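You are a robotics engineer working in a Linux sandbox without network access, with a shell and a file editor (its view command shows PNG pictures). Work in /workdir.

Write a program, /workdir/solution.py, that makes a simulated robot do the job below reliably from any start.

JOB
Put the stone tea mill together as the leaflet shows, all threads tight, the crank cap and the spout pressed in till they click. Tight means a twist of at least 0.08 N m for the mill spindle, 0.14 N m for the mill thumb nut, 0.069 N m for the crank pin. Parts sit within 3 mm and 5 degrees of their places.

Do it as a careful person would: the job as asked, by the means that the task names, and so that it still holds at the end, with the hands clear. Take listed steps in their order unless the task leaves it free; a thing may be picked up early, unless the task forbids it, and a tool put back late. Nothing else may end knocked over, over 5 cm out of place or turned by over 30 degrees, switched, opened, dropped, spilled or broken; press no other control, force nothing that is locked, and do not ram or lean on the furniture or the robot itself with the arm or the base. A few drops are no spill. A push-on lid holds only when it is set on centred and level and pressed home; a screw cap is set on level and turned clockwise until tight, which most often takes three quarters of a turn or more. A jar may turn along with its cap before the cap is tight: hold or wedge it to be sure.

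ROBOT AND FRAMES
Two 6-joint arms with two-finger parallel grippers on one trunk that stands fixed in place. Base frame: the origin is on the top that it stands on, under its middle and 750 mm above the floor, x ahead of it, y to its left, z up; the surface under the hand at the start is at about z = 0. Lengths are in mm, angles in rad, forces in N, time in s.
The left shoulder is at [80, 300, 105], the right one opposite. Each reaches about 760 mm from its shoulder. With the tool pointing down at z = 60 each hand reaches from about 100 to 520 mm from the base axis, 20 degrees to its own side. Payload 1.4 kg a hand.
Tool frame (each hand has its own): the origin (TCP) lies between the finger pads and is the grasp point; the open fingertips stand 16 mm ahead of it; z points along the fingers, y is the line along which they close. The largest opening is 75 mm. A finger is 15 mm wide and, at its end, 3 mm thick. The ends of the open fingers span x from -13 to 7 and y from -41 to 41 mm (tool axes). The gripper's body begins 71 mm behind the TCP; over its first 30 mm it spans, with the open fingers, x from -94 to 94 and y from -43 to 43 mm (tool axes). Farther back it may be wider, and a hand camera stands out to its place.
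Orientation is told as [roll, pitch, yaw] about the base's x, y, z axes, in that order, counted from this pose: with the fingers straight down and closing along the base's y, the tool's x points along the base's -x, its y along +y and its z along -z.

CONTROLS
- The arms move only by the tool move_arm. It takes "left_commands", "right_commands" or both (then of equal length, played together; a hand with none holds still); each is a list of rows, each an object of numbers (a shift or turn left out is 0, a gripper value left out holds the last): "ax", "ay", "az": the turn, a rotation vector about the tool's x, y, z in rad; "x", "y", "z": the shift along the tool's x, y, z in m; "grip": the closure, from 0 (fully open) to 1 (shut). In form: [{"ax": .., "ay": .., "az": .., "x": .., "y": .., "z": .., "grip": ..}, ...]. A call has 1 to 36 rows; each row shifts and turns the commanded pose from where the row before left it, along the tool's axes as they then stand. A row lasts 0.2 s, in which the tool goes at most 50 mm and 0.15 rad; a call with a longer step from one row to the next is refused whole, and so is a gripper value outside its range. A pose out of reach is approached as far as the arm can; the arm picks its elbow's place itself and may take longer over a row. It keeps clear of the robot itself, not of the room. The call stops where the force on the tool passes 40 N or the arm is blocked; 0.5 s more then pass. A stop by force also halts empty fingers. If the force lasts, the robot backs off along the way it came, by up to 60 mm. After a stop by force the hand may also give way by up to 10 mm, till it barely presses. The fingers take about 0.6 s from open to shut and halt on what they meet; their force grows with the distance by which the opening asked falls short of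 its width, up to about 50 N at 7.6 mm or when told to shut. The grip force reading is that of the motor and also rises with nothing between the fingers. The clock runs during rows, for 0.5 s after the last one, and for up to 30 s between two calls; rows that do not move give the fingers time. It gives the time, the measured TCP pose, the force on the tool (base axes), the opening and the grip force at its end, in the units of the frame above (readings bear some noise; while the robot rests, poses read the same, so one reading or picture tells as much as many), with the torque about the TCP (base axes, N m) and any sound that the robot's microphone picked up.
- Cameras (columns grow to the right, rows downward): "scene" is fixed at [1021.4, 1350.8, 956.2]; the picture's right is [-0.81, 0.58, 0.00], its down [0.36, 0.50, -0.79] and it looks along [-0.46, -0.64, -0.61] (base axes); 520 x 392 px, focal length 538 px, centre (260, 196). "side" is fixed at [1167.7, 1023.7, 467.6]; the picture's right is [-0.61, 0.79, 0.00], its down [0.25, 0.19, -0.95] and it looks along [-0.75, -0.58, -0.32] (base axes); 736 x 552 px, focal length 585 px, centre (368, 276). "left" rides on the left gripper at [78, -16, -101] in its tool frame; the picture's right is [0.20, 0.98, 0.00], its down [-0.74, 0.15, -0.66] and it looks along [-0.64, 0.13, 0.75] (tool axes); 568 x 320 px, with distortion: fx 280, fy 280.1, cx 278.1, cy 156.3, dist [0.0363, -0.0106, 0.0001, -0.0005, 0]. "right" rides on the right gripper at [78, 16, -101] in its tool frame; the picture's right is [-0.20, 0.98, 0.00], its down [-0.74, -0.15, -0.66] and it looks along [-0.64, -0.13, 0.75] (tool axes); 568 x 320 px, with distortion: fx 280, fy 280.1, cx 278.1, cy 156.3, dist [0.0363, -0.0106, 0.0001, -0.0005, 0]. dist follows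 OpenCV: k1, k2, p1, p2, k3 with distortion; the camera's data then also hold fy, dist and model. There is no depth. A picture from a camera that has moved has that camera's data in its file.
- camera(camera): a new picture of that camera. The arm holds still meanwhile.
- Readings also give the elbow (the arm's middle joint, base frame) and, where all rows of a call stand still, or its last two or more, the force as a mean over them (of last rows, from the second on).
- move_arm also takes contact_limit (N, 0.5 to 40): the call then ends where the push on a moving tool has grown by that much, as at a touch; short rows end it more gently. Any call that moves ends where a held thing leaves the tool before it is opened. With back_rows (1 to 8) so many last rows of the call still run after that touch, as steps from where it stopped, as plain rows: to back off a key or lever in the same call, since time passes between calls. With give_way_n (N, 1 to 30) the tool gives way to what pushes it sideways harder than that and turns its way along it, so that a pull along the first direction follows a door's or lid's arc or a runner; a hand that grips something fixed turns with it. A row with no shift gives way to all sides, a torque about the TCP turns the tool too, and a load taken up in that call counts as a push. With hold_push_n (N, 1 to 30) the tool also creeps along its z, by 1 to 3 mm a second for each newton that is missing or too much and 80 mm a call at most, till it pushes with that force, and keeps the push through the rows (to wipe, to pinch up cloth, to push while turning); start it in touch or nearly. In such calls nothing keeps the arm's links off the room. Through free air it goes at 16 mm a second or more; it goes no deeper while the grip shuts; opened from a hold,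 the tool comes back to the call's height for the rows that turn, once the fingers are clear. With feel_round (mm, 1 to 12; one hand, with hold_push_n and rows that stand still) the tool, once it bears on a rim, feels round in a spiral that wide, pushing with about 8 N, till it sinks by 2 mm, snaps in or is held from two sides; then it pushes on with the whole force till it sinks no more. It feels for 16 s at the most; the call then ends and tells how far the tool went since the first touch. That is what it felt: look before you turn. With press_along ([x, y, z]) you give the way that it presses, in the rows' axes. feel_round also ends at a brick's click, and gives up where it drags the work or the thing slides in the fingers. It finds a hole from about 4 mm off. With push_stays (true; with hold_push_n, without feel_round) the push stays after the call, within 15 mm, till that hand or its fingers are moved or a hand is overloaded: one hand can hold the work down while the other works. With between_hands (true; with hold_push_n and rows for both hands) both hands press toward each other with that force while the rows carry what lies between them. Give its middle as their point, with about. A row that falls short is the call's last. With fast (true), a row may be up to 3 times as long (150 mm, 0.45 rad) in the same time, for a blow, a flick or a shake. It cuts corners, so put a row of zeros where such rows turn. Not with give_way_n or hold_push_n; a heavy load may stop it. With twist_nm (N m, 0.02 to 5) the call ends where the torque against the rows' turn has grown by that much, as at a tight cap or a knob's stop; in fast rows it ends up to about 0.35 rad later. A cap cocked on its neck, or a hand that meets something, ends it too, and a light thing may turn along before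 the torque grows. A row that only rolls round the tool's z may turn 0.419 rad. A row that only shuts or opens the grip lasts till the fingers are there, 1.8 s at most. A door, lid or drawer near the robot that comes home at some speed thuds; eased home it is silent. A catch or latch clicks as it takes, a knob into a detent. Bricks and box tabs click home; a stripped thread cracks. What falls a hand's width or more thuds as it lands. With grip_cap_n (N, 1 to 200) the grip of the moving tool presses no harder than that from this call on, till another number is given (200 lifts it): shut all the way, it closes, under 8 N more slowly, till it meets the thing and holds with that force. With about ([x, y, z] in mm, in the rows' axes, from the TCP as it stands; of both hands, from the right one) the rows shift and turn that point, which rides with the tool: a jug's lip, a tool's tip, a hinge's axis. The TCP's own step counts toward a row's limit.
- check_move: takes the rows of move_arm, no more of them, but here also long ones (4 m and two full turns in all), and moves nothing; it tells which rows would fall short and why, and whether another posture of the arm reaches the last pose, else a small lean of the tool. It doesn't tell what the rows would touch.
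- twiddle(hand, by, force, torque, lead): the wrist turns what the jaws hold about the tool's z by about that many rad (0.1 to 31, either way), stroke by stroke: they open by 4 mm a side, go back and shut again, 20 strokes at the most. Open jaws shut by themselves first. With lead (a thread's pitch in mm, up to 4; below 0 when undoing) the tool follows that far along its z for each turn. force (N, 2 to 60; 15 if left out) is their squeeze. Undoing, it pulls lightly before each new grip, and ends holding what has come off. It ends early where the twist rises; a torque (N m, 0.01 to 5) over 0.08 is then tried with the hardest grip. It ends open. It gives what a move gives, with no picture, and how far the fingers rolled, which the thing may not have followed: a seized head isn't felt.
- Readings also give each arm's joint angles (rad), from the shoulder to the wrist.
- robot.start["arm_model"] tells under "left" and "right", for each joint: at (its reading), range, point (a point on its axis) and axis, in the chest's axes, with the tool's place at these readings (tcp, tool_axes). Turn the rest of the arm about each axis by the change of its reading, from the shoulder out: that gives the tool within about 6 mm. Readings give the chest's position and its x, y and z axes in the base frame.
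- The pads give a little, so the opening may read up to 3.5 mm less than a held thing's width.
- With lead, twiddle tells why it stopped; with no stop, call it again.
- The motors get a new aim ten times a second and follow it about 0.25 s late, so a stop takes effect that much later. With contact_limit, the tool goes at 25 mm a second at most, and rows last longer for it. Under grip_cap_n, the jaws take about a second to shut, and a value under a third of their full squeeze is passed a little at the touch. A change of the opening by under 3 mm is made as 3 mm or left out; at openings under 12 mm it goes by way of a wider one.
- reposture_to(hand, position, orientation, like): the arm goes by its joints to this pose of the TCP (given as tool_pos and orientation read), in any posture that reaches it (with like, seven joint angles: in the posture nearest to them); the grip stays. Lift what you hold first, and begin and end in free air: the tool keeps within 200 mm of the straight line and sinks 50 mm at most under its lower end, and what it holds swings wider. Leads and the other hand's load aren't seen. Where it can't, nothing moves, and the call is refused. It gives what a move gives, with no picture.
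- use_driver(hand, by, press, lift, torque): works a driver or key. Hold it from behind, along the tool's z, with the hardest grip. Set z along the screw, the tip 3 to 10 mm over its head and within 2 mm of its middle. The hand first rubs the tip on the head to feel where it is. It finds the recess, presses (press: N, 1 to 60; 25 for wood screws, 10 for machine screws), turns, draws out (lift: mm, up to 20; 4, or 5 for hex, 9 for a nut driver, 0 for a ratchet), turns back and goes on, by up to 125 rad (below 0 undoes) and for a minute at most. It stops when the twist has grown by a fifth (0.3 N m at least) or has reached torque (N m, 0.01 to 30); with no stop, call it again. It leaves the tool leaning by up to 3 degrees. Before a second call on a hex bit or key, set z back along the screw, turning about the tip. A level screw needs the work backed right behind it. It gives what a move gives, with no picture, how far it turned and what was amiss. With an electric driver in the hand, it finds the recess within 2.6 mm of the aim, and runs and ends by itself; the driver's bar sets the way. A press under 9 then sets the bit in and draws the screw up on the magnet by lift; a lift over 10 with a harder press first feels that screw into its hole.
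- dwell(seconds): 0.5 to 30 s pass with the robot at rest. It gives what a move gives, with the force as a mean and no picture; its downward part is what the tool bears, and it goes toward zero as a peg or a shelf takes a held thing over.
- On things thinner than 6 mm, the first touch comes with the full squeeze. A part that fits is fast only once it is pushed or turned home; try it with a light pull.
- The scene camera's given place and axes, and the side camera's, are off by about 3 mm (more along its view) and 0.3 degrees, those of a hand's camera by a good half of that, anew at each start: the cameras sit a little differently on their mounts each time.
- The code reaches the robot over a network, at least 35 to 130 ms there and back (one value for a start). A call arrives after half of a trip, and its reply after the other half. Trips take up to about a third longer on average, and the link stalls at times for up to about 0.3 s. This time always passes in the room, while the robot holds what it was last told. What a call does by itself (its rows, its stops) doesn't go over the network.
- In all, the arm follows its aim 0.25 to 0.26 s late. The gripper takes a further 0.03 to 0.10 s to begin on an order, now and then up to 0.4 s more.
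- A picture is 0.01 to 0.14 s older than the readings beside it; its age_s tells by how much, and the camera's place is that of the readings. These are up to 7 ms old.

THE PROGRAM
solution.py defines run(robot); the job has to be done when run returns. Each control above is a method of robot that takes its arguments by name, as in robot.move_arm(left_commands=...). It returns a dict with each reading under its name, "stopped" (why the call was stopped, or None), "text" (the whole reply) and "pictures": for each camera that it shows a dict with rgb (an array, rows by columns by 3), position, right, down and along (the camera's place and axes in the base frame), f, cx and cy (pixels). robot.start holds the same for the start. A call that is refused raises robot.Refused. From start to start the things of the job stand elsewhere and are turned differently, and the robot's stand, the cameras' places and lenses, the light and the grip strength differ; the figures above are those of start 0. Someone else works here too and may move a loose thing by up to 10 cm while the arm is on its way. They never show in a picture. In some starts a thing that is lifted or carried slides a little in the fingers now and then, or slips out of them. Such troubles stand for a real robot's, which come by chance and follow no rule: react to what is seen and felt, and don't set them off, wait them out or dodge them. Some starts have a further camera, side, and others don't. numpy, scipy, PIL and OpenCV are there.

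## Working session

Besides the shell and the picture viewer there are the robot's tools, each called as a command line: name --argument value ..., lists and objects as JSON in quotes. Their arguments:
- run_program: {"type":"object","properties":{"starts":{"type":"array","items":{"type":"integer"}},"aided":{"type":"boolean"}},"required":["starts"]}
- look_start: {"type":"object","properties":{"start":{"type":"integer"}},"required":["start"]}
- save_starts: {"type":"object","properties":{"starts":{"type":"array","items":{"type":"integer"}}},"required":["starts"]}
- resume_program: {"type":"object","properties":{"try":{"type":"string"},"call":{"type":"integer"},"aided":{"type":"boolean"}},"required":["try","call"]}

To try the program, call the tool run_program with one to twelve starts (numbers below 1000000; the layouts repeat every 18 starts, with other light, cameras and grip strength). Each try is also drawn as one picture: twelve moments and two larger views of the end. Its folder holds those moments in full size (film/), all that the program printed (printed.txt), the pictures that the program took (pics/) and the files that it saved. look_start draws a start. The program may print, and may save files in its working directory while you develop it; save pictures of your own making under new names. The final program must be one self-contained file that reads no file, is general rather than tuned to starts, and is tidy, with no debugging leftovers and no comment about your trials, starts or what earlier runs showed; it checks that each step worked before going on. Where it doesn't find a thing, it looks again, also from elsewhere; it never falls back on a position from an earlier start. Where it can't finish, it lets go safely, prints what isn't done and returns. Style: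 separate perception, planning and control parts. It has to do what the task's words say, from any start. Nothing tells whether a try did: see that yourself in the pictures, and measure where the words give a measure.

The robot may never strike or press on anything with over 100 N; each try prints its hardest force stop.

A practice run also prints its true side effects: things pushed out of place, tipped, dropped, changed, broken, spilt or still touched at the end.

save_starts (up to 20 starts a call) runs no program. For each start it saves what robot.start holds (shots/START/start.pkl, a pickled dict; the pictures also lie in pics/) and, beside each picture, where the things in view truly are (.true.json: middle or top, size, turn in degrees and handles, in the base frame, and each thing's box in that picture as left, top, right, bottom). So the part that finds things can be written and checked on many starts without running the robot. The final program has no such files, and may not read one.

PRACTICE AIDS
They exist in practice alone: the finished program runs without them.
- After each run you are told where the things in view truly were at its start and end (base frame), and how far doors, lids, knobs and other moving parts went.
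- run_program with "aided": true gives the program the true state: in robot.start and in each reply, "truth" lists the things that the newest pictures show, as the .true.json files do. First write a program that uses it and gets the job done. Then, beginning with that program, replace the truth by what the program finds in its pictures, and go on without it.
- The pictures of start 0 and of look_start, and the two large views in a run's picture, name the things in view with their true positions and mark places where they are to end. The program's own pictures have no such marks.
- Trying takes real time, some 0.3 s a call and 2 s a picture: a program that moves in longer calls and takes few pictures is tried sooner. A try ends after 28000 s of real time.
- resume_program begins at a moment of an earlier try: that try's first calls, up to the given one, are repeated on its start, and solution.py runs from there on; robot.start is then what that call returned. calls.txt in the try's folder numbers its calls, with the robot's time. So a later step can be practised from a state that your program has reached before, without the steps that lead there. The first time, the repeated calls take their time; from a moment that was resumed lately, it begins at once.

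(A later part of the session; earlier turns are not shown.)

View /workdir/runs/031_start116/film.png

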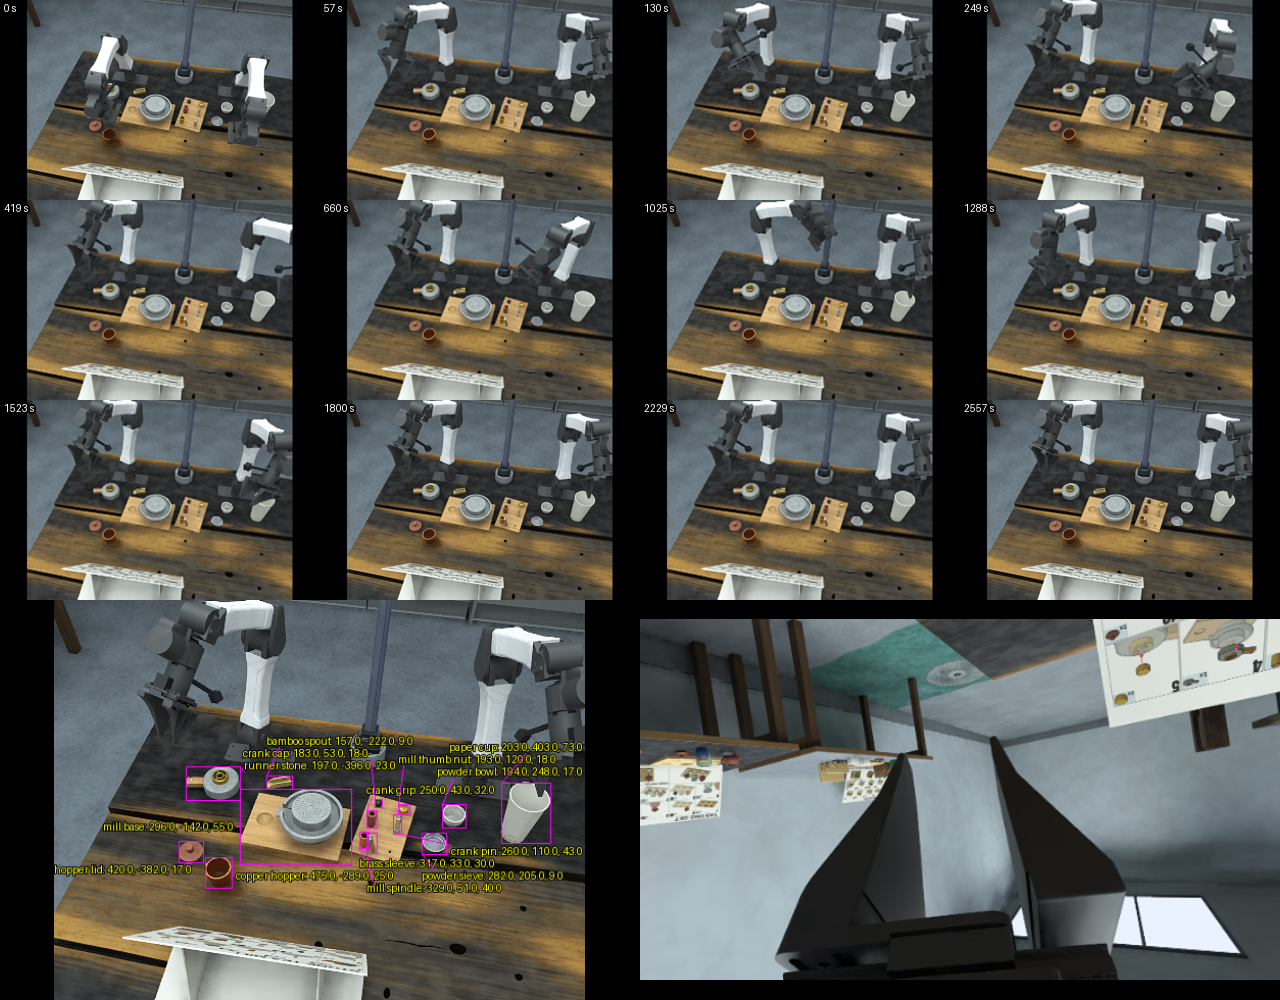

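```bash
cd /workdir; ls runs/031_start116/pics | head -60 | tr '\n' ' '; cat dev/sheet.py; cat runs/031_start116/pics/$(ls runs/031_start116/pics | grep json | sed -n 12p)
```

```text
000_left.json 000_left.png 000_right.json 000_right.png 000_scene.json 000_scene.png 000_side.json 000_side.png 004_scene.json 004_scene.png 008_left.json 008_left.png 015_right.json 015_right.png 021_left.json 021_left.png 028_right.json 028_right.png 034_left.json 034_left.png 041_right.json 041_right.png 043_right.json 043_right.png 052_right.json 052_right.png 061_right.json 061_right.png 065_right.json 065_right.png 069_right.json 069_right.png 073_right.json 073_right.png 077_scene.json 077_scene.png 080_left.json 080_left.png 084_left.json 084_left.png 088_left.json 088_left.png 092_left.json 092_left.png 096_left.json 096_left.png 100_left.json 100_left.png 104_left.json 104_left.png 110_right.json 110_right.png 114_right.json 114_right.png 118_right.json 118_right.png 121_right.json 121_right.png 125_right.json 125_right.png import sys,pickle,cv2,numpy as np,glob,os,re
def nat(s): return [int(t) if t.isdigit() else t for t in re.split(r'(\d+)',s)]
def sheet(files,out,cols=3,scale=1.0):
    ims=[]
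    for f in files:
        if f.endswith('.pkl'): im=np.ascontiguousarray(pickle.load(open(f,'rb'))['pic']['rgb'][:,:,::-1])
        else: im=cv2.imread(f)
        im=cv2.resize(im,None,fx=scale,fy=scale,interpolation=cv2.INTER_CUBIC if scale>=1 else cv2.INTER_AREA)
        cv2.putText(im,os.path.basename(f)[:-4],(4,16),0,.5,(0,255,255),1)
        ims.append(im)
    h=max(i.shape[0] for i in ims);w=max(i.shape[1] for i in ims)
    ims=[cv2.copyMakeBorder(i,0,h-i.shape[0],0,w-i.shape[1],0) for i in ims]
    while len(ims)%cols: ims.append(np.zeros_like(ims[0]))
    cv2.imwrite(out,np.vstack([np.hstack(ims[i:i+cols]) for i in range(0,len(ims),cols)]))
if __name__=='__main__':
    sheet(sorted(sys.argv[4:],key=nat),sys.argv[1],int(sys.argv[2]),float(sys.argv[3]))
{"position": [235.4, 13.9, 125.6], "right": [-0.6666, 0.7443, 0.0397], "down": [0.3258, 0.2431, 0.9137], "along": [0.6704, 0.622, -0.4046], "f": 280.0, "cx": 278.1, "cy": 156.3, "fy": 280.1, "dist": [0.0363, -0.0106, 0.0001, -0.0005, 0], "model": "radial", "age_s": 0.029}
```

```bash
cd /workdir; P=runs/031_start116/pics; python3 dev/sheet.py tmp/s.jpg 2 1.2 $P/015_right.png $P/021_left.png $P/041_right.png $P/043_right.png $P/052_right.png $P/061_right.png $P/065_right.png $P/069_right.png
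```

```text
(no output)
```

View /workdir/tmp/s.jpg

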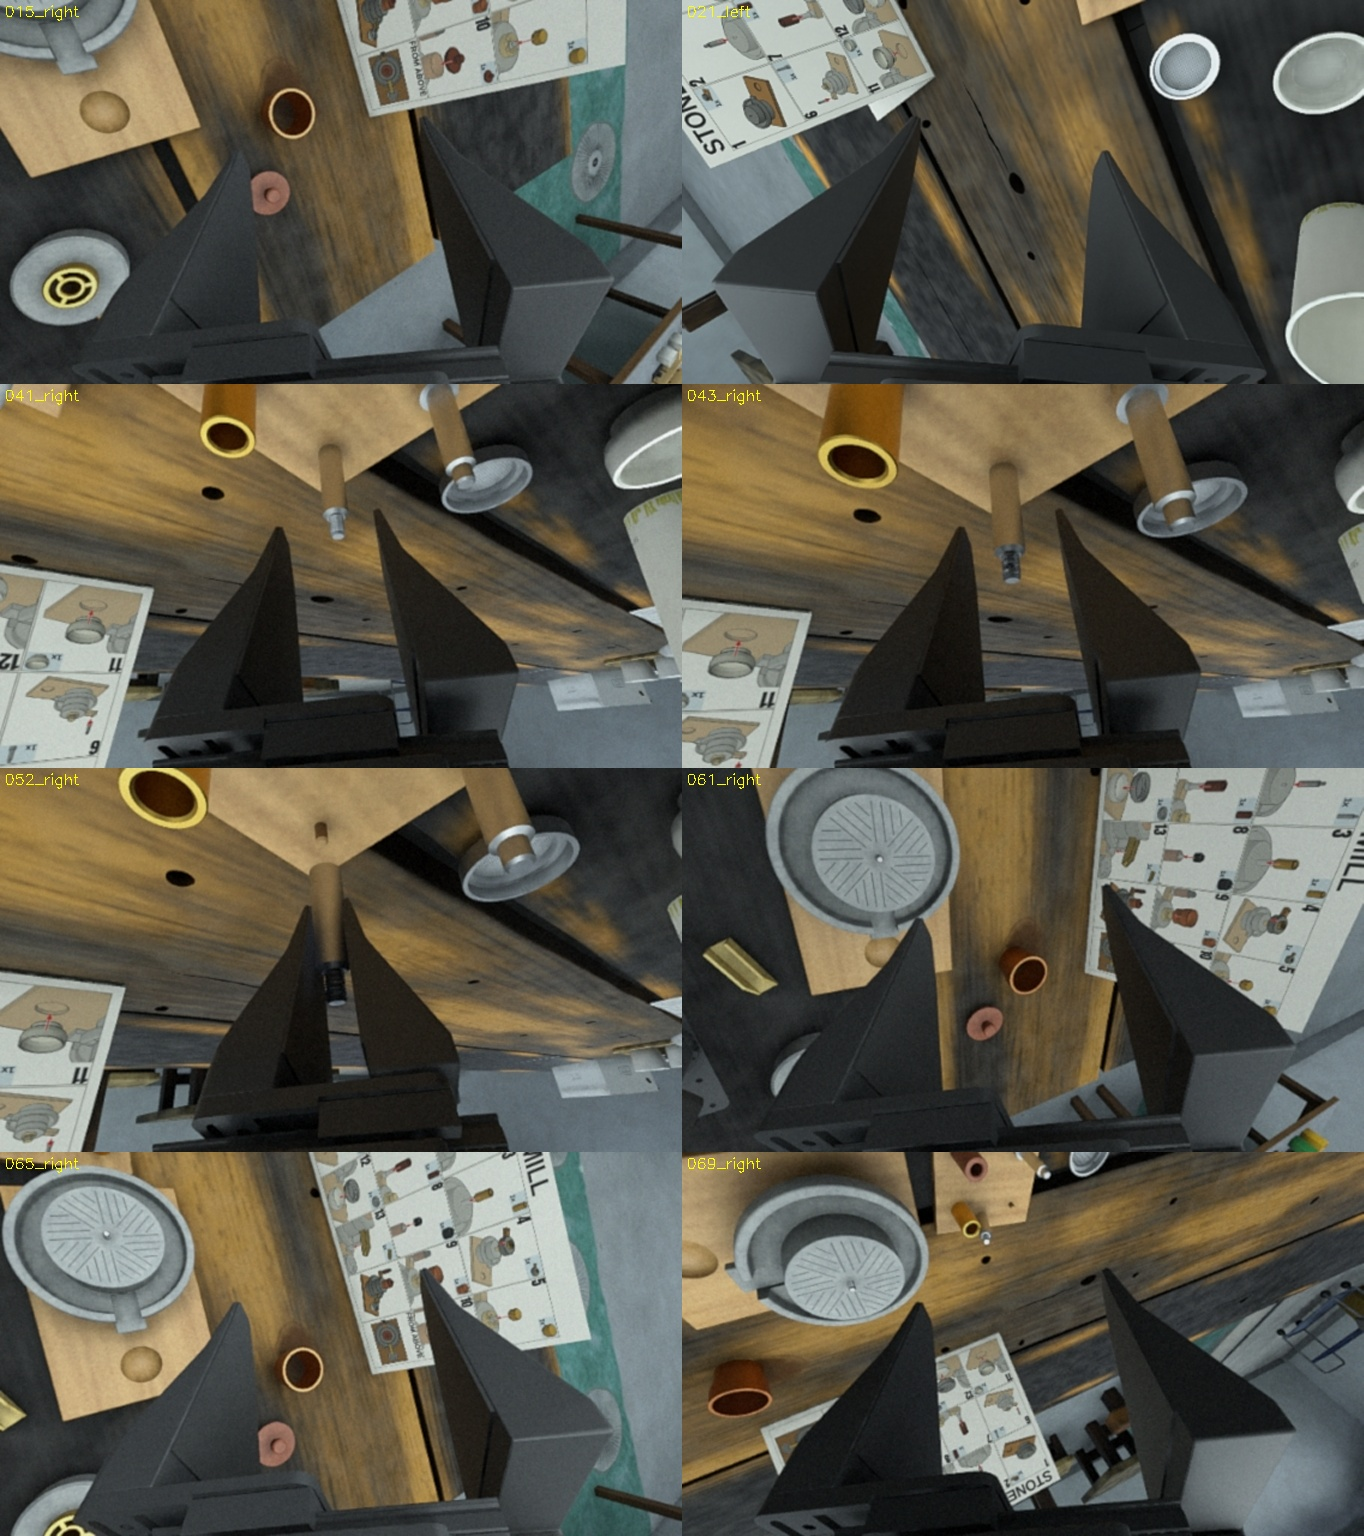

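```bash
cd /workdir; cat src/35_finding.py
```

```text
def likeness(colours, wanted):
    wanted = tint(wanted)
    misses = (tint(colours) - wanted) / (0.25 * np.abs(wanted) * (1, 0.6, 0) + (0.1, 0.03, 0.35))
    return 1 / (1 + (misses ** 2).sum(-1) / 6) ** 2


class Finder:
    """Finds things anywhere in a picture: patches of their colour are tried with their edges."""

    LARGE = (("leaflet",), ("mill base",), ("peg board",), ("paper cup", "other paper cup"))
    BEARERS = ("mill base", "peg board", "runner stone", "crank")
    LEVELS = (0, 10, 17.4, 68.2, 100, 131.1)
    YAWS = np.arange(-180, 180, 15) * DEG
    CELLS = np.moveaxis(np.mgrid[80:500:5.0, -800:800:5.0, :1][..., 0], 0, -1)
    LIKELY, CERTAIN, CERTAIN_IF_STRAY, CERTAIN_IF_LARGE = 0.5, 0.68, 0.74, 0.8
    LOOK_ALIKES = {"powder sieve": 0.16}  # its rim fits the bowl's, too
    TWO_FACED = ("mill thumb nut",)  # its edges look the same upside down
    LEAST_LIKENESS = {**dict.fromkeys(FALLS, 0.62), SPOUT: 0.7}  # the boards' edges resemble the spout

    def __init__(self, scene, tools):
        self.scene, self.tools, self.scores = scene, tools, {}
        self.feet = robot_feet(tool.kinematics.base for tool in tools)
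        self.stands = [place[:2] for _, place in self.feet]
        self.dark, self.sightings = np.zeros((2, *self.CELLS.shape[:2]), np.float32)

    def scan(self, view):
        """Fit the things that are sure to a picture, and search it for all others, the large ones first."""
        scene = self.scene
        sure = [thing for thing in scene.in_view(view) if thing.trust == Thing.SURE and not thing.rides_on(Tool)]
        for thing in self.missed(view, scene.observe(view, sure, 0.5)):
            thing.trust = Thing.SIGHTED
        small = [name for name in PATCHES if name not in sum(self.LARGE, ())]
        for names in (*self.LARGE, small):
            things = [scene[name] for name in names]
            for thing in things:
                if thing.trust == Thing.LOST:
                    self._try_haunts(view, thing)
            self._search(view, [thing for thing in things if thing.trust < Thing.SURE])
        if scene["crank"].trust < Thing.SURE and not scene["crank"].lost:
            self._find_crank(view)
        self._note_gaps(view)
        self.stands += [point[:2] for thing in scene.found if thing.trust == Thing.SURE and not thing.parent
                        for point in carry(thing.pose, thing.outline[thing.outline[:, 2] < 5])]

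    def missed(self, view, shares):
        """Of the things on the table that were fitted to a picture, those that it should show but doesn't."""
        return [thing for thing, share in shares.items()
                if share < 0.2 and not thing.parent and self.shown(view, thing) > 0.95]

    def firm(self, places):
        """Which places lie among those on which something has been seen to stand, and away from the gaps
        between the table's planks."""
        dark, sightings = (cv2.blur(counts, (91, 3)) for counts in (self.dark, self.sightings))
        gaps = cv2.dilate(dark / (sightings + 0.3), np.ones((13, 1))) > 0.2
        cells = np.round((places - self.CELLS[0, 0])[:, :2] / 5).astype(int).clip(0, np.array(gaps.shape) - 1)
        return (Delaunay(self.stands).find_simplex(places[:, :2]) >= 0) & ~gaps[tuple(cells.T)]

    def _note_gaps(self, view):
        camera = view.camera.pose
        shown = view.covers(camera, self.CELLS)
        shown[shown] = self.scene.open_to(camera[:3, 3], self.CELLS[shown], tolerance=3)
        brightness = (40 * tint(view.read(view.pixels(camera, self.CELLS)))[..., 2]).astype(np.uint8)
        self.dark += shown & (brightness + 16.0 < cv2.medianBlur(brightness, 15))
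        self.sightings += shown

    def _try_haunts(self, view, thing):
        before = self.scene.state
        for host, local in thing.haunts:
            if not host.lost:
                thing.put(host, local, spread(1, 2, 0.02, 0.03 * (thing.name in TURNED)))
                thing.trust = Thing.SURE
                if self.shown(view, thing) > 0.5 and self._sharp(view, thing):
                    share = self.scene.observe(view, [thing], 0).get(thing, 0)
                    if share * self._colour_fit(view, thing) ** 0.2 > self.LIKELY:
                        return
                self.scene.state = before

    def _find_crank(self, view):
        """Try the runner at every turn."""
        scene, runner, crank = self.scene, self.scene["runner stone"], self.scene["crank"]
        before, fits = scene.state, []
        for swing in np.arange(-180, 180, 10) * DEG:
            runner.loosen(spread(0, 0, 0, 0.05), twist=np.r_[0, 0, 0, 0, 0, swing])
            if self.shown(view, crank) > 0.4:
                shares = scene.observe(view, scene.family(crank), 0)
                fits.append((np.mean(list(shares.values()) or [0]), scene.state))
            scene.state = before
        share, state = max(fits, key=lambda fit: fit[0], default=(0, before))
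        if share >= self.CERTAIN and self._sharp(view, runner):
            scene.state, crank.trust = state, Thing.SURE

    def _search(self, view, things):
        """Let the things compete for the places at which the picture shows one of them. A thing that was
        sighted before keeps its pose, unless the picture shows it better or shows that it isn't there."""
        former = {thing: thing.pose for thing in things if thing.trust}
        expected = [thing for thing in former if self._sharp(view, thing) and self.shown(view, thing) > 0.9]
        for thing in things:
            thing.trust = Thing.LOST
        claims = [(0, thing, None, False) for thing in former if thing not in expected]
        for thing in things:
            matches = self._matches(view, thing, former.get(thing))
            if thing.astray and not any(certain for _, _, certain in matches):
                matches += self._strays(view, thing, former.get(thing))
            for score, frame, certain in matches:
                stays = thing in former and separation(former[thing], frame)[0] < 50
                better = (thing not in former or thing in expected or score > self.scores.get(thing, 0)
                          or stays and certain)
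                if better or stays:
                    claims.append((score + 0.01 * (thing in former) * (1 if stays else -1), thing,
                                   frame if better else None, better and certain))
        for score, thing, frame, certain in sorted(claims, key=lambda claim: -claim[0]):
            if thing.trust == Thing.LOST and self._vacant(thing, thing.pose if frame is None else frame):
                if frame is not None:
                    self.scores[thing] = score
                    (self._pin if thing.astray else self._adopt)(view, thing, frame)
                thing.trust = Thing.SURE if certain else Thing.SIGHTED

    def _adopt(self, view, thing, frame):
        """Take a thing to be at this pose and fit it there. Return how well the picture bears that out."""
        thing.trust = Thing.LOST
        raised = carry(frame, thing.corners)[:, 2].min() > 2
        support = self.scene.ground(carry(frame, [thing.middle]))[1][0] if raised else None
        thing.lay(frame, 20, 0.1)
        thing.trust, family = Thing.SIGHTED, self.scene.family(thing)
        shares = self.scene.observe(view, [thing], 0, near=True)
        if len(family) > 1:
            shares.update(self.scene.observe(view, family, 0, near=True))
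        if support:
            thing.hand_to(support, np.zeros(6))
        if thing not in shares or self.shown(view, thing) < 0.6:
            return 0.0
        own = min(shares[thing], self._hold(view, thing) + 0.25)
        riders = [shares[rider] for rider in family[1:] if rider in shares] + [0.3] * (len(shares) < len(family))
        return (own + np.mean(riders or own)) / 2 * self._colour_fit(view, thing) ** min(0.3, 12 / thing.size)

    def _hold(self, view, thing):
        """How firmly the matched edges pin a thing down, against the slide or turn that they resist least."""
        edges = self.scene.edges(view, [thing])[thing]
        moves = adjoint(shift(*carry(thing.pose, thing.middle))) * (1, 1, 1, 1, 1, 2 / thing.size)
        round_ = isinstance(thing.shape[0], Lathe) and abs(thing.rest[2, 2]) > 0.5
        return edges.hold(edges.matched(view), moves[:, (0, 1) if round_ else (0, 1, 5)]) if len(edges) else 0.0

    def shown(self, view, thing):
        """The share of a thing that lies open in the picture."""
        camera, points = view.camera.pose, carry(thing.pose, (3 * thing.corners + thing.middle) / 4)
        return np.mean(view.covers(camera, points) & self._past_arms(camera[:3, 3], points)
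                       & self.scene.open_to(camera[:3, 3], points, self.scene.family(thing)))

    def _past_arms(self, eye, points):
        """Which points no arm hides from the eye, leaving aside the links that carry the eye."""
        links = np.vstack([tool.kinematics.spheres(tool.angles[None])[0, :, :3] for tool in self.tools]) - eye
        links, rays = links[np.linalg.norm(links, axis=1) > 200], points - eye
        shares = (rays @ links.T / (rays ** 2).sum(1)[:, None]).clip(0, 1)
        return np.linalg.norm(shares[..., None] * rays[:, None] - links, axis=-1).min(1) > 36

    @staticmethod
    def _sharp(view, thing):
        scale = view.focal[0] / np.linalg.norm(carry(thing.pose, thing.middle) - view.camera.pose[:3, 3])
        return scale > 0.48 or scale * thing.size > 35

    @staticmethod
    def _colour_fit(view, thing):
        colour, middle, radius = PATCHES[thing.name]
        points = carry(thing.pose, np.mgrid[-3:4, -3:4, -1:2].reshape(3, -1).T * radius / 4 + middle)
        camera = view.camera.pose
        fits = likeness(view.read(view.pixels(camera, points[None]))[0], colour)[view.covers(camera, points)]
        return np.percentile(fits, 65) if len(fits) else 0.0

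    def _vacant(self, thing, frame):
        points = carry(frame, 0.6 * thing.corners + 0.4 * thing.middle)
        return (all(solid.distance(points - place).min() > -8 for shape, place in self.feet for solid in shape)
                and all(other.distance(points).min() > -3 for other in self.scene.found))

    def _patches(self, view, thing):
        """Where the picture shows the patch of a standing thing; the clearest first."""
        colour, (*_, height), radius = PATCHES[thing.name]
        step, camera = max(radius / (8 if thing.name in CORES else 4), 3), view.camera.pose
        grid = np.mgrid[-60 - radius:700 + radius:step, -1050:1050:step, height:height + 1]
        grid = np.moveaxis(grid[..., 0], 0, -1)
        colours, covered = view.read(view.pixels(camera, grid)), view.covers(camera, grid)
        responses = []
        for wanted, size in [(colour, radius)] + ([CORES[thing.name]] if thing.name in CORES else []):
            like = likeness(colours, wanted) * covered
            responses.append(np.maximum(blur(like, 0.55 * size / step) - 0.8 * blur(like, 1.4 * size / step), 0))
        response = np.prod(responses, 0) ** (1 / len(responses)) * thing.nearness(grid)
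        peaks = (response == cv2.dilate(response, np.ones((5, 5)))) & (response > 0.06)
        eye, levels = camera[:3, 3], np.array([0] if thing.anchor is None else self.LEVELS)
        rays = grid[peaks][np.argsort(-response[peaks])[:40], None] - eye
        places = (eye + rays * (1 - levels / (eye[2] - height))[:, None]).reshape(-1, 3)
        borne = np.abs(self.scene.ground(places)[0] + height - places[:, 2]) < 2
        return places[borne & self.scene.open_to(eye, places, tolerance=radius)]

    def _slide(self, view, thing, frame, size, reach):
        """Slide a thing's edges over the picture, shrunk till the thing's radius is some size pixels, by up to
        reach times that radius. Return the best score and the pose that goes with it."""
        camera, middle = view.camera.pose, carry(frame, thing.middle)
        radius = thing.size * view.focal[0] / np.linalg.norm(middle - camera[:3, 3])
        level = max(0, round(np.log2(radius / size)))
        shape = thing.shape + (SHAPES["crank"] if thing.name == "runner stone" else [])
        edges = Edges(view, camera, shape, frame, [(shape, frame)], spacing=2.5 * 2 ** level)
        if len(edges) < 12:
            return 0.0, frame
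        reach = int(reach * radius / 2 ** level) + 2
        scores = cv2.GaussianBlur(edges.scores(view, reach, 70, level), (0, 0), 0.6)
        offset = (np.array(np.unravel_index(scores.argmax(), scores.shape))[::-1] - reach) * 2 ** level
        ray = camera[:3, :3] @ view.rays(view.pixels(camera, middle) + offset)[0]
        return scores.max(), shift(*camera[:3, 3] + ray * (middle[2] - camera[2, 3]) / ray[2] - middle) @ frame

    def _matches(self, view, thing, former):
        """Poses at which the picture shows the thing standing, each with a score and with whether it is
        beyond doubt."""
        yaws, swings, count = [0], [0], 10
        if thing.name in TURNED:
            yaws, swings, count = self.YAWS, np.linspace(-7, 7, 5) * DEG, 5
        frames = [upright(*place, yaw) @ shift(*-np.array(PATCHES[thing.name][1]))
                  for place in self._patches(view, thing)[:count] for yaw in yaws]
        if former is not None and former[2, 2] > 0.8:
            frames.append(former)
        slide, before, matches = partial(self._slide, view, thing), self.scene.state, []
        rough = sorted((slide(frame, 16, 0.6) for frame in frames), key=lambda match: -match[0])
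        for frame in itertools.islice((frame for score, frame in rough if score and self._vacant(thing, frame)), 4):
            outline, frame = max((slide(frame @ upright(yaw=swing), 40, 0.1) for swing in swings),
                                 key=lambda match: match[0])
            fit = self._adopt(view, thing, frame) - 0.25 * (1 - thing.nearness(frame[:3, 3]))
            fit -= 0.4 * max(0.5 - outline, 0)
            if fit >= self.LIKELY:
                score = fit + 0.4 * (max(outline, 0.5) - 0.7) - self.LOOK_ALIKES.get(thing.name, 0)
                certain = fit >= (self.CERTAIN_IF_LARGE if thing.size > 100 else self.CERTAIN)
                matches.append((score, thing.pose if thing.astray else frame, certain and self._sharp(view, thing)))
            self.scene.state = before
        return matches

    def _strays(self, view, thing, former):
        """Like _matches, for a small part that may lie in any way."""
        camera, sightings = view.camera.pose, []
        tiles = np.mgrid[-30:700:70, -1015:1050:70, 15:16].reshape(3, -1).T.astype(float)
        corners = tiles[:, None] + [(x, y, 0) for x in (-20, 20) for y in (-20, 20)]
        near = (np.linalg.norm(tiles - camera[:3, 3], axis=1) < 2.2 * view.focal[0]) & (thing.nearness(tiles) > 0.03)
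        for tile in tiles[view.covers(camera, corners).any(1) & near]:
            sightings += Portraits(view, thing, tile, 48).sightings()
        places = [] if former is None else [carry(former, thing.middle)]
        for _, place, axes in sorted(sightings, key=lambda one: -one[0] - 0.2 * thing.nearness(one[1])):
            frame = self._lowered(view, thing, place, axes) if len(places) < 8 else None
            if frame is not None:
                place = carry(frame, thing.middle)
                places += [place] * all(np.linalg.norm(place - other) > 8 for other in places)
        fits = [self._portrayed(view, thing, *trial) for trial in self._trials(view, thing, places)[:6]]
        fits = [(score - 0.4 * (1 - thing.nearness(frame[:3, 3])), frame) for score, frame in filter(None, fits)]
        return [(score, frame, score > self.CERTAIN_IF_STRAY) for score, frame in fits if score >= self.LIKELY]

    @staticmethod
    def _trials(view, thing, places):
        """The best few ways for a part to lie near each place, as pairs of a place and a turn; the best first."""
        trials = []
        for place in places:
            if view.covers(view.camera.pose, place):
                portraits = Portraits(view, thing, place, 5 + thing.size / 5)
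                trials += sorted(((*portraits.match(axes), axes) for axes in lies(thing)), key=lambda one: -one[0])[:3]
        return [trial[1:] for trial in sorted(trials, key=lambda one: -one[0] - 0.2 * thing.nearness(one[1]))]

    def _portrayed(self, view, thing, place, axes):
        """The score, on the scale of the edges' scores, and the pose that a trial leads to, if any."""
        frame = self._lowered(view, thing, place, axes)
        if frame is not None:
            score, place, axes = climb(view, thing, carry(frame, thing.middle), axes)
            frame = self._lowered(view, thing, place, axes)
        return None if frame is None else (self.LIKELY + 2 * (score - self.LEAST_LIKENESS[thing.name]), frame)

    def _lowered(self, view, thing, place, axes):
        """The pose of a part, so turned, whose middle lies on the line of sight to a place, where it comes to
        rest; None if that is within something or on nothing that could bear it."""
        eye, height = view.camera.pose[:3, 3], -((thing.corners - thing.middle) @ axes[2]).min()
        ray = (place - eye) * (eye[2] - height) / max(eye[2] - place[2], 1)
        things = [other for other in self.scene.found if not other.rides_on(Tool)]
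        reach, _, owner = cast([(other.shape, other.pose) for other in things], eye - height * UP, ray[None])
        frame = pose(axes, eye + min(reach[0], 1) * ray - axes @ thing.middle)
        borne = reach[0] > 1 or things[owner[0]].name in self.BEARERS
        return frame if borne and self._vacant(thing, frame) else None

    def _pin(self, view, thing, frame):
        """Take a stray part to lie just where a picture shows it."""
        thing.trust, camera = Thing.LOST, view.camera
        support = self.scene.ground(carry(frame, [thing.middle]))[1][0]
        thing.put(camera, inverse(camera.pose) @ frame, spread(0.5, 0.5, 0.01, 0))
        thing.hand_to(support, np.zeros(6))
        thing.stir(1, 0.3, 0.03)

    def refit(self, view, thing, share):
        """Where the share of a stray part's matched edges leaves doubt, fit its portrait, near where it lay.
        Tell whether that shows it."""
        if not thing.adrift or share >= 0.7 and thing.name not in self.TWO_FACED:
            return False
        trust, thing.trust, place = thing.trust, Thing.LOST, carry(thing.pose, thing.middle)
        trials = [(place, thing.pose[:3, :3]), *self._trials(view, thing, [place])]
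        fits = [self._portrayed(view, thing, *trial) for trial in trials]
        handicaps = [0] + [max(0.1, share - 0.45)] * 3
        score, frame = max(((fit[0] - handicap, fit[1]) for fit, handicap in zip(fits, handicaps) if fit),
                           key=lambda fit: fit[0], default=(0, None))
        found = score >= self.LIKELY - 0.1
        if found:
            self._pin(view, thing, frame)
            self.scene.observe(view, [thing], 0.6)
        thing.trust = trust
        return found
```

```bash
cd /workdir; cat src/33_portraits.py; cat src/20_models.py
```

```text
def tint(colours):
    """Redness, greenness and brightness, on a scale on which the exposure is a mere shift."""
    red, green, blue = np.moveaxis(np.log(np.asarray(colours, np.float32) + 10), -1, 0)
    return np.stack([red - blue, green - (red + blue) / 2, (red + green + blue) / 3], -1)


def blur(image, width):
    return cv2.GaussianBlur(np.asarray(image, np.float32), (0, 0), width)


def lighting(shape, frame, eye, rays, dome):
    """For each ray: whether it meets the shape, and how much diffuse light, mirrored sky and mirrored ground
    comes back along it."""
    eye, rays, up = carry(inverse(frame), eye), rays @ frame[:3, :3], frame[2, :3]
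    reach, lights = np.full(len(rays), np.inf), np.zeros((len(rays), 5))
    for solid in shape:
        t, faces = solid.hit(eye, rays)
        met = np.flatnonzero(t < reach)
        points = eye + t[met, None] * rays[met]
        normals = solid.normals(points, faces[met])
        normals = unit(normals + dome * (normals[:, 2:] > 0.9) * (points - solid.middle) / solid.size)
        rise = (rays[met] - 2 * (rays[met] * normals).sum(1)[:, None] * normals) @ up
        shares = np.c_[0.5 + 0.5 * normals @ up, np.maximum(rise, 0) ** 2, (0.1 - rise) / 0.5]
        shade = np.where(solid.hollow[faces[met]], 0.3, 1)[:, None]
        reach[met], lights[met] = t[met], np.c_[np.ones(len(met)), shade, shares.clip(0, 1)]
    return lights


def lies(thing, sweep=360):
    """The turns in which to try a loose part."""
    yaws = np.arange(0, sweep, 15 if thing.size > 20 else 22.5) * DEG
    return [turn(UP * yaw) @ rest[:3, :3] for rest in thing.rests for yaw in (yaws if thing.turns(rest) else [0])]


def climb(view, thing, place, axes):
    """Shift and turn a part by ever smaller steps till its portrait is most like the picture. It is taken to lie
    flat unless it clearly looks tilted."""
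    ways = np.kron(np.eye(3)[:3 if thing.name in TURNED else 2], [[1], [-1]])
    for step in np.array([16, 8, 4, 2]) * DEG:
        portraits = Portraits(view, thing, place, 3.5)
        score, place = portraits.match(axes)
        for way in [*ways, *ways]:
            other, middle = portraits.match(axes @ turn(step * way))
            if other > score + 0.002:
                score, place, axes = other, middle, axes @ turn(step * way)
    rest = thing.rest_near(axes)[:3, :3]
    flat = turn(UP * yaw_of(axes @ rest.T)) @ rest
    other, middle = portraits.match(flat)
    tilted = other < score - 0.05 and np.linalg.norm(turn_vector(flat.T @ axes)) > 20 * DEG
    return (score, place, axes) if tilted else (score, middle, flat)


class Portraits:
    """Compares a picture with how a loose part would look in it, highlights and all, near the line of sight
    to a place. Both are taken on a grid that faces the camera."""

    def __init__(self, view, thing, place, reach):
        """reach: by how many millimetres the part may lie off that line."""
        camera, self.thing = view.camera.pose, thing
        self.eye, self.place, step = camera[:3, 3], place, max(1.1, thing.size / 22)
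        along = unit(place - self.eye)
        right = unit(np.cross(camera[:3, 1], along))
        self.axes, self.reach = step * np.array([np.cross(along, right), right]), int(reach / step)
        half = int(thing.size / step) + 4 + self.reach
        grid = place + np.moveaxis(np.mgrid[-half:half + 1, -half:half + 1], 0, -1) @ self.axes
        self.inner = (slice(self.reach, 2 * half + 1 - self.reach),) * 2
        self.rays = unit(grid[self.inner] - self.eye)
        haze = 0.9 * np.linalg.norm(place - self.eye) / view.focal[0] / step
        self.softness = max(np.hypot(0.5, haze), 1.1)
        self.seen, self.covered = view.read(view.pixels(camera, grid)), view.covers(camera, grid)
        self.tints = tint(blur(self.seen, np.sqrt(self.softness ** 2 - haze ** 2)))
        self.slopes = [slope * self.covered[..., None] for slope in self._slopes(self.tints)]
        self.energy = sum((slope ** 2).sum(-1) for slope in self.slopes)

    @staticmethod
    def _slopes(tints):
        """The colour gradients along both axes, with the strong ones levelled."""
        slopes = [cv2.Sobel(tints, -1, *order) * np.float32((0.075, 0.125, 0.125)) for order in ((1, 0), (0, 1))]
        size = np.sqrt(sum((slope ** 2).sum(-1, keepdims=True) for slope in slopes) + 0.03 ** 2)
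        return [slope / size for slope in slopes]

    def _paint(self, axes):
        """The part, so turned: the share of each pixel that it fills, its own light and the share in which it
        mirrors the ground."""
        *colours, dome = FINISHES[self.thing.name]
        matte, gloss, mirror = np.array(colours, float)
        frame = pose(axes, self.place - axes @ self.thing.middle)
        lights = lighting(self.thing.shape, frame, self.eye, self.rays.reshape(-1, 3), dome)
        filled, shade, diffuse, sky, ground = np.split(lights.reshape(*self.rays.shape[:2], 5), 5, -1)
        return filled, shade * (diffuse * matte + sky * gloss + (1 - ground) * 130 * mirror), shade * ground * mirror

    def _scores(self, filled, lit, mirror, behind):
        """How like the picture (up to 1) a painted part is at each shift, in front of the given ground. What
        the bare ground explains as well, such as a board's edge, counts less."""
        tints = tint(blur(255 * np.tanh((lit + mirror * behind) / 255) + (1 - filled) * behind, self.softness))
        soft, slopes = blur(filled, self.softness), self._slopes(tints)
        weights, shares = np.minimum(8 * soft, 1), np.float32(filled / filled.sum())
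        shared = self._shared(slopes, weights)
        if np.ndim(behind) > 1:
            shared -= 0.45 * np.maximum(self._shared(self._slopes(tint(behind)), weights), 0)
        own = (np.maximum(sum((slope ** 2).sum(-1) for slope in slopes), 3.2 * soft * (1 - soft)) * weights).sum()
        misses = [cv2.matchTemplate(self.tints[..., k].copy(), shares, cv2.TM_CCORR) - (tints * shares)[..., k].sum()
                  for k in range(3)]
        return (2 * shared / (cv2.matchTemplate(self.energy, weights, cv2.TM_CCORR) + own)
                / (1 + ((np.stack(misses, -1) / (0.7, 0.3, 1.0)) ** 2).sum(-1)))

    def _shared(self, slopes, weights):
        return sum(cv2.matchTemplate(seen, slope * weights[..., None], cv2.TM_CCORR)
                   for seen, slope in zip(self.slopes, slopes))

    def _place(self, cell):
        return self.place + (np.array(cell) - self.reach) @ self.axes

    def sightings(self):
        """The likeliest places of the part, each with its score and turn."""
        turns, grounds = lies(self.thing, 180), np.percentile(self.seen[self.covered], (20, 80), axis=0)
        scores = np.array([np.max([self._scores(*layers, ground) for ground in grounds], 0)
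                           for layers in map(self._paint, turns)], np.float32)
        best = scores.max(0)
        peaks = np.argwhere((best == cv2.dilate(best, np.ones((11, 11)))) & (best > 0.35))
        return [(best[y, x], self._place((y, x)), turns[scores[:, y, x].argmax()]) for y, x in peaks]

    def match(self, axes):
        """The best score of the part, so turned, in front of what lies round the place, and where its middle
        is then."""
        (filled, lit, mirror), seen = self._paint(axes), self.seen[self.inner]
        outside = (blur(filled, 1.5) < 0.05) * self.covered[self.inner] + 1e-4
        behind = blur(seen * outside[..., None], 3) / blur(outside, 3)[..., None]
        gain = (filled * 255 * np.arctanh(seen / 260) - mirror * behind).sum() / (lit.sum() + 1)
        scores = self._scores(filled, np.clip(gain, 0.7, 2) * lit, mirror, behind)
        cells = np.indices(scores.shape)
        near = np.abs(cells.T - np.unravel_index(scores.argmax(), scores.shape)).max(-1).T < 2
        peak = np.maximum(scores - scores.max() + 0.08, 0) * near
        return scores.max(), self._place((cells * peak).sum((1, 2)) / peak.sum())
# ======================================================================================================
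# What the things look like. Each stands on its origin; the mill's origin is under its axis, +x to the bowl.
# ======================================================================================================

STONE, WOOD, BRASS, STEEL = (165, 172, 178), (225, 180, 120), (215, 170, 55), (200, 203, 210)
COPPER, CLAY, ROSEWOOD, CHINA = (205, 105, 50), (175, 105, 90), (150, 80, 70), (205, 208, 200)
BAMBOO, BLACK, PAPER, TABLE = (200, 185, 105), (30, 30, 33), (225, 225, 220), (75, 68, 58)
SPOUT = "bamboo spout"


def spout_wall(side):
    outline = ((-32.5, 0), (32.5, 0), (32.5, 4), (13.7, 18), (-32.5, 18))
    return Hull(BAMBOO, [(x, side * y, z) for y in (8, 11) for x, z in outline],
                ((2, 3), (3, 4), (4, 0), (5, 6), (6, 7), (7, 8), (8, 9), (9, 5), (4, 9)))


def blind(radius, depth, foot):
    """The profile of an underside with a blind hole."""
    return [(0, depth), (radius, depth), (radius, 0), (foot, 0)]


SHAPES = {
    "mill base": [
        box(WOOD, (-85, 165), (-82, 82), (0, 17.4)),
        Lathe(STONE, [(52, 17.4), (52, 56), (77.5, 62.5), (77.5, 79.6), (70.1, 79.6), (67.4, 68.2), (47.8, 68.2)],
              rings=[0, 2, 3, 4, 5, 6], sides=[0, 2], gap=0.3, tints={5: (130, 135, 140)}),
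        Lathe(STONE, [(47.8, 68.2), (47.8, 100), (0, 100)], rings=[1]),
        Lathe(STEEL, [(1.85, 100), (1.85, 110.2), (0, 110.2)], rings=[1], tints={1: (225, 228, 235)}, shiny=True),
        Lathe((175, 135, 85), [(21.3, 17.45), (0, 17.45)], at=(124, 0)),
        box(STONE, (77.5, 87.7), (-13.6, 13.6), (55, 63.3), TOP_LINES[:3])],
    "peg board": [box(WOOD, (-62.3, 62.3), (-97.2, 97.2), (0, 10))],
    "mill spindle": [
        Lathe(STEEL, [(6.85, 0), (6.85, 45), (3, 45), (3, 59.3), (0, 59.3)], rings=[0, 1, 3],
              tints={0: (140, 115, 85), 2: (125, 128, 135)}, shiny=True, under=blind(2.2, 11, 6.85))],
    "brass sleeve": [
        Lathe(BRASS, [(10.75, 0), (10.75, 39.8), (7.6, 39.8), (7.6, 0)], rings=[0, 1, 2],
              tints={0: (170, 105, 25), 2: (60, 30, 8)}, shiny=True, under=[(10.75, 0)])],
    "runner stone": [
        Lathe(STONE, [(48, 0), (48, 29.1), (46.3, 31.1), (21.3, 31.1)], rings=[0, 1]),
        Lathe(BRASS, [(21.3, 31.1), (21.3, 46), (16.65, 46), (16.65, 31.1), (11.3, 31.1), (11.3, 46), (8.2, 46),
                      (8.2, 0)], rings=[0, 1, 2, 5, 6], sides=[0],
              tints={0: (130, 110, 45), 2: (40, 30, 8), 3: (40, 30, 8), 4: (60, 48, 15), 6: (40, 30, 8)})],
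    "crank": [
        box(WOOD, (-93, -47), (-11.7, 11.7), (8.7, 24),
            ((4, 5), (6, 7), (7, 4), (0, 1), (2, 3), (3, 0), (0, 4), (3, 7))),
        Lathe(STEEL, [(1.9, 24), (1.9, 35), (0, 35)], rings=[1], at=(-80.6, 0), tints={1: (235, 238, 245)},
              shiny=True)],
    "mill thumb nut": [
        Lathe(BRASS, [(8.7, 0), (8.7, 5.1), (13, 5.1), (13, 16.3), (11.1, 17), (0, 17)], rings=[0, 2, 3], sides=[0, 2],
              tints=dict(enumerate([(160, 100, 20)] * 3 + [(215, 175, 60)] * 2)), under=blind(4.2, 12, 8.7))],
    "crank pin": [
        Lathe(STEEL, [(9, 0), (9, 12.3), (5.9, 12.3), (5.9, 56.1), (3, 56.1), (3, 65.1), (0, 65.1)],
              tints={0: (140, 115, 85), 2: (140, 115, 85), 4: (130, 115, 100)}, shiny=True, under=blind(2.2, 10, 9))],
    "crank grip": [
        Lathe(ROSEWOOD, [(11.8, 0), (11.8, 44), (6.4, 44), (6.4, 0)], rings=[0, 1, 2], tints={2: (35, 18, 15)},
              under=[(11.8, 0)])],
    "crank cap": [
        Lathe(BLACK, [(9.8, 0), (9.8, 10.6), (8.5, 13.6), (5.1, 15.4), (0, 16)], tints=dict.fromkeys(range(4), BLACK),
              under=blind(3.8, 8, 9.8))],
    "copper hopper": [
        Lathe(COPPER, [(25.4, 0), (25.4, 14.3), (30, 30.8), (30, 50), (26.6, 50), (22.6, 0)], rings=[0, 3, 4],
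              tints={4: (55, 18, 6)}, under=[(25.4, 0)])],
    "hopper lid": [
        Lathe(CLAY, [(26, 0), (26, 7), (30, 7), (30, 12.5), (8, 14.4), (8, 21), (9.8, 21), (9.8, 31), (8.3, 33.2),
                     (0, 33.2)], rings=[2, 3, 4, 7, 8], sides=[2, 4, 6])],
    "powder bowl": [
        Lathe(CHINA, [(19.3, 0), (19.3, 8), (23.5, 9), (27.3, 15.5), (29, 23), (29, 34), (25.6, 34), (25, 18), (17, 9),
                      (0, 9)], rings=[0, 2, 3, 4, 5, 6], sides=[0, 2, 3, 4],
              tints={6: (130, 132, 125), 7: (140, 142, 135), 8: (150, 152, 145)})],
    "powder sieve": [
        Lathe(STEEL, [(24, 0), (24, 6), (29, 6), (29, 18), (26.1, 18), (26.1, 9), (21, 9), (21, 3), (0, 3)],
              rings=[2, 3, 4], sides=[2], tints={0: (60, 60, 62), 2: (70, 68, 68), 4: (130, 133, 140)}, shiny=True)],
    SPOUT: [spout_wall(1), spout_wall(-1), box((165, 150, 85), (-32.5, 32.5), (-8, 8), (0, 4.3), ((5, 6), (7, 4)))],
    "paper cup": [Lathe(PAPER, [(30, 0), (46.2, 147.5), (45, 147.5), (28, 6), (0, 6)], rings=[0, 1],
                        tints={2: (165, 165, 158)})],
    "leaflet": [Hull(PAPER, [(x, y + back, z) for back in (0, 3) for x, y, z in
                             ((-210.5, -96.5, 4), (210.5, -96.5, 4), (210.5, 53, 266), (-210.5, 53, 266))],
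                     ((0, 1), (1, 2), (2, 3), (3, 0)))],
}

# The patch by which a thing is spotted: its colour in the pictures, its middle and its radius.
# A core is a smaller patch of another colour within it.
PATCHES = {
    "leaflet": ((195, 203, 205), (0, -25, 130), 110), "mill base": ((205, 178, 135), (105, 0, 17), 55),
    "peg board": ((205, 178, 135), (0, 0, 10), 60), "runner stone": ((172, 182, 192), (0, 0, 36), 48),
    "paper cup": ((160, 168, 165), (0, 0, 100), 38), "copper hopper": ((72, 35, 14), (0, 0, 33), 25),
    "hopper lid": ((170, 123, 109), (0, 0, 14), 25), "powder bowl": ((165, 176, 177), (0, 0, 25), 24),
    "powder sieve": ((150, 164, 176), (0, 0, 13), 24), SPOUT: ((160, 153, 110), (0, 0, 10), 11),
    "mill spindle": ((148, 128, 98), (0, 0, 25), 7), "brass sleeve": ((155, 115, 55), (0, 0, 22), 10),
    "mill thumb nut": ((215, 196, 116), (0, 0, 12), 10), "crank pin": ((157, 140, 113), (0, 0, 28), 7),
    "crank grip": ((115, 78, 60), (0, 0, 24), 11), "crank cap": ((70, 72, 75), (0, 0, 9), 8)}
CORES = {"runner stone": ((170, 156, 97), 19)}
SHAPES["other paper cup"], PATCHES["other paper cup"] = SHAPES["paper cup"], PATCHES["paper cup"]

BYSTANDERS = ("leaflet", "paper cup", "other paper cup")
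TURNED = ("leaflet", "mill base", "peg board", "runner stone", SPOUT)
# The ways in which parts can lie once they have fallen, as turns in degrees.
FALLS = {"mill spindle": [(0, 90, 0)], "brass sleeve": [(0, 90, 0)], "mill thumb nut": [(0, 90, 0), (0, 180, 0)],
         "crank pin": [(0, 94, 0)], "crank grip": [(0, 90, 0)], "crank cap": [(0, 90, 0), (0, 180, 0)],
         "copper hopper": [(0, 82, 0)], SPOUT: [(90, 0, 0), (-90, 0, 0), (180, 0, 0)]}
# How these parts take the light: the matt colour, that of the highlights, the share in which they mirror what is
# round them, and how much their tops bulge.
FINISHES = {
    "mill spindle": ((0, 0, 0), (200, 205, 215), (0.9, 0.88, 0.87), 0),
    "crank pin": ((0, 0, 0), (200, 205, 215), (0.9, 0.88, 0.87), 0),
    "brass sleeve": ((0, 0, 0), (220, 235, 160), (0.9, 0.62, 0.2), 0),
    "mill thumb nut": ((0, 0, 0), (280, 290, 200), (0.9, 0.62, 0.2), 0.4),
    "crank grip": ((190, 105, 78), (15, 20, 30), (0, 0, 0), 0),
    "crank cap": ((30, 30, 34), (48, 56, 65), (0.15, 0.15, 0.15), 0.4),
    "copper hopper": ((0, 0, 0), (280, 250, 170), (0.95, 0.44, 0.21), 0),
    SPOUT: ((300, 260, 145), (20, 25, 30), (0, 0, 0), 0)}
PEGS = {"brass sleeve": (34, 68, 10), "crank grip": (34, 0, 10), "crank cap": (34, -68, 10),
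        "mill spindle": (-34, 68, 10), "crank pin": (-34, 0, 10), "mill thumb nut": (-34, -68, 10)}

# A finger's sections from the tip back, in the tool's frame: z, the span in x, the thickness.
FINGER = np.array([(15.2, -4.3, 6.3, 2.4), (12, -7.7, 7.2, 2.6), (-2, -19.4, 7.1, 5.2), (-12, -26.1, 7.1, 6.9),
                   (-30, -38.7, 7.7, 13.8), (-52, -88, 7.2, 23.5), (-62, -88, 7.2, 23.5)])
FULL_GAP = 75.0


def robot_feet(bases):
    """The shapes and places of what the robot's pole and its arms stand on."""
    foot = [box(BLACK, (-39, 39), (-111, 111), (0, 59)), Lathe(BLACK, [(60, 0), (60, 140), (0, 140)])]
    return [([Lathe(BLACK, [(42, 0), (42, 94), (0, 94)])], np.zeros(3))] + [(foot, np.r_[base, 0]) for base in bases]


def finger_shape(gap):
    """The open fingers as their own camera sees them."""
    def section(side, z, back, front, thickness):
        return [(x, side * (gap / 2 + y), z) for x, y in ((back, 0), (front, 0), (front, thickness), (back, 1))]

    return [Hull(BLACK, section(side, *FINGER[k]) + section(side, *FINGER[k + 1]),
                 [(2, 6)] + [(0, 4)] * (k < 4) + [(0, 1), (1, 2)] * (k == 0))
            for side in (1, -1) for k in range(5)]


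def hand_shape(gap, margin=1.5):
    """What the hand hides from its own camera."""
    def section(side, z, back, front, thickness):
        return [(x, side * (gap / 2 + y), z + margin) for x in (back - margin, front + margin)
                for y in (-margin, thickness + margin)]

    return [box(BLACK, (-90, 22), (-70, 70), (-90, -61), ())] + [
        Hull(BLACK, section(side, *near) + section(side, *far))
        for side in (1, -1) for near, far in zip(FINGER[[0, 1, 3, 4, 5]], FINGER[[1, 3, 4, 5, 6]])]


def hand_spheres(gap, mount):
    """The room that a hand takes up, as rows of x, y, z and radius in the tool's frame."""
    camera = mount @ shift(z=-13)
    spheres = [(*camera[:3, 3], 15), (58, 0, -114, 12), (38, 0, -117, 12), (15, 0, -120, 16)]
    spheres += [(*carry(camera, corner), 7) for corner in itertools.product((-7.5, 7.5), repeat=3)]
    spheres += [(x, y, -80, 24) for x in (-72, -44, -14) for y in (-40, 0, 40)]
    spheres += [(-44, 0, z, 40) for z in (-115, -145)]
    for z in (15.2, 9, 2, -6, -14, -22, -30, -41, -52):
        back, front, thickness = (np.interp(-z, -FINGER[:, 0], column) for column in FINGER.T[1:])
        spheres += [(x, side * (gap / 2 + y), z, -3 * (z > 5)) for side in (1, -1) for y in (0, thickness)
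                    for x in np.linspace(back, front, 2 + int((front - back) / 18))]
    return np.array(spheres, float)
```

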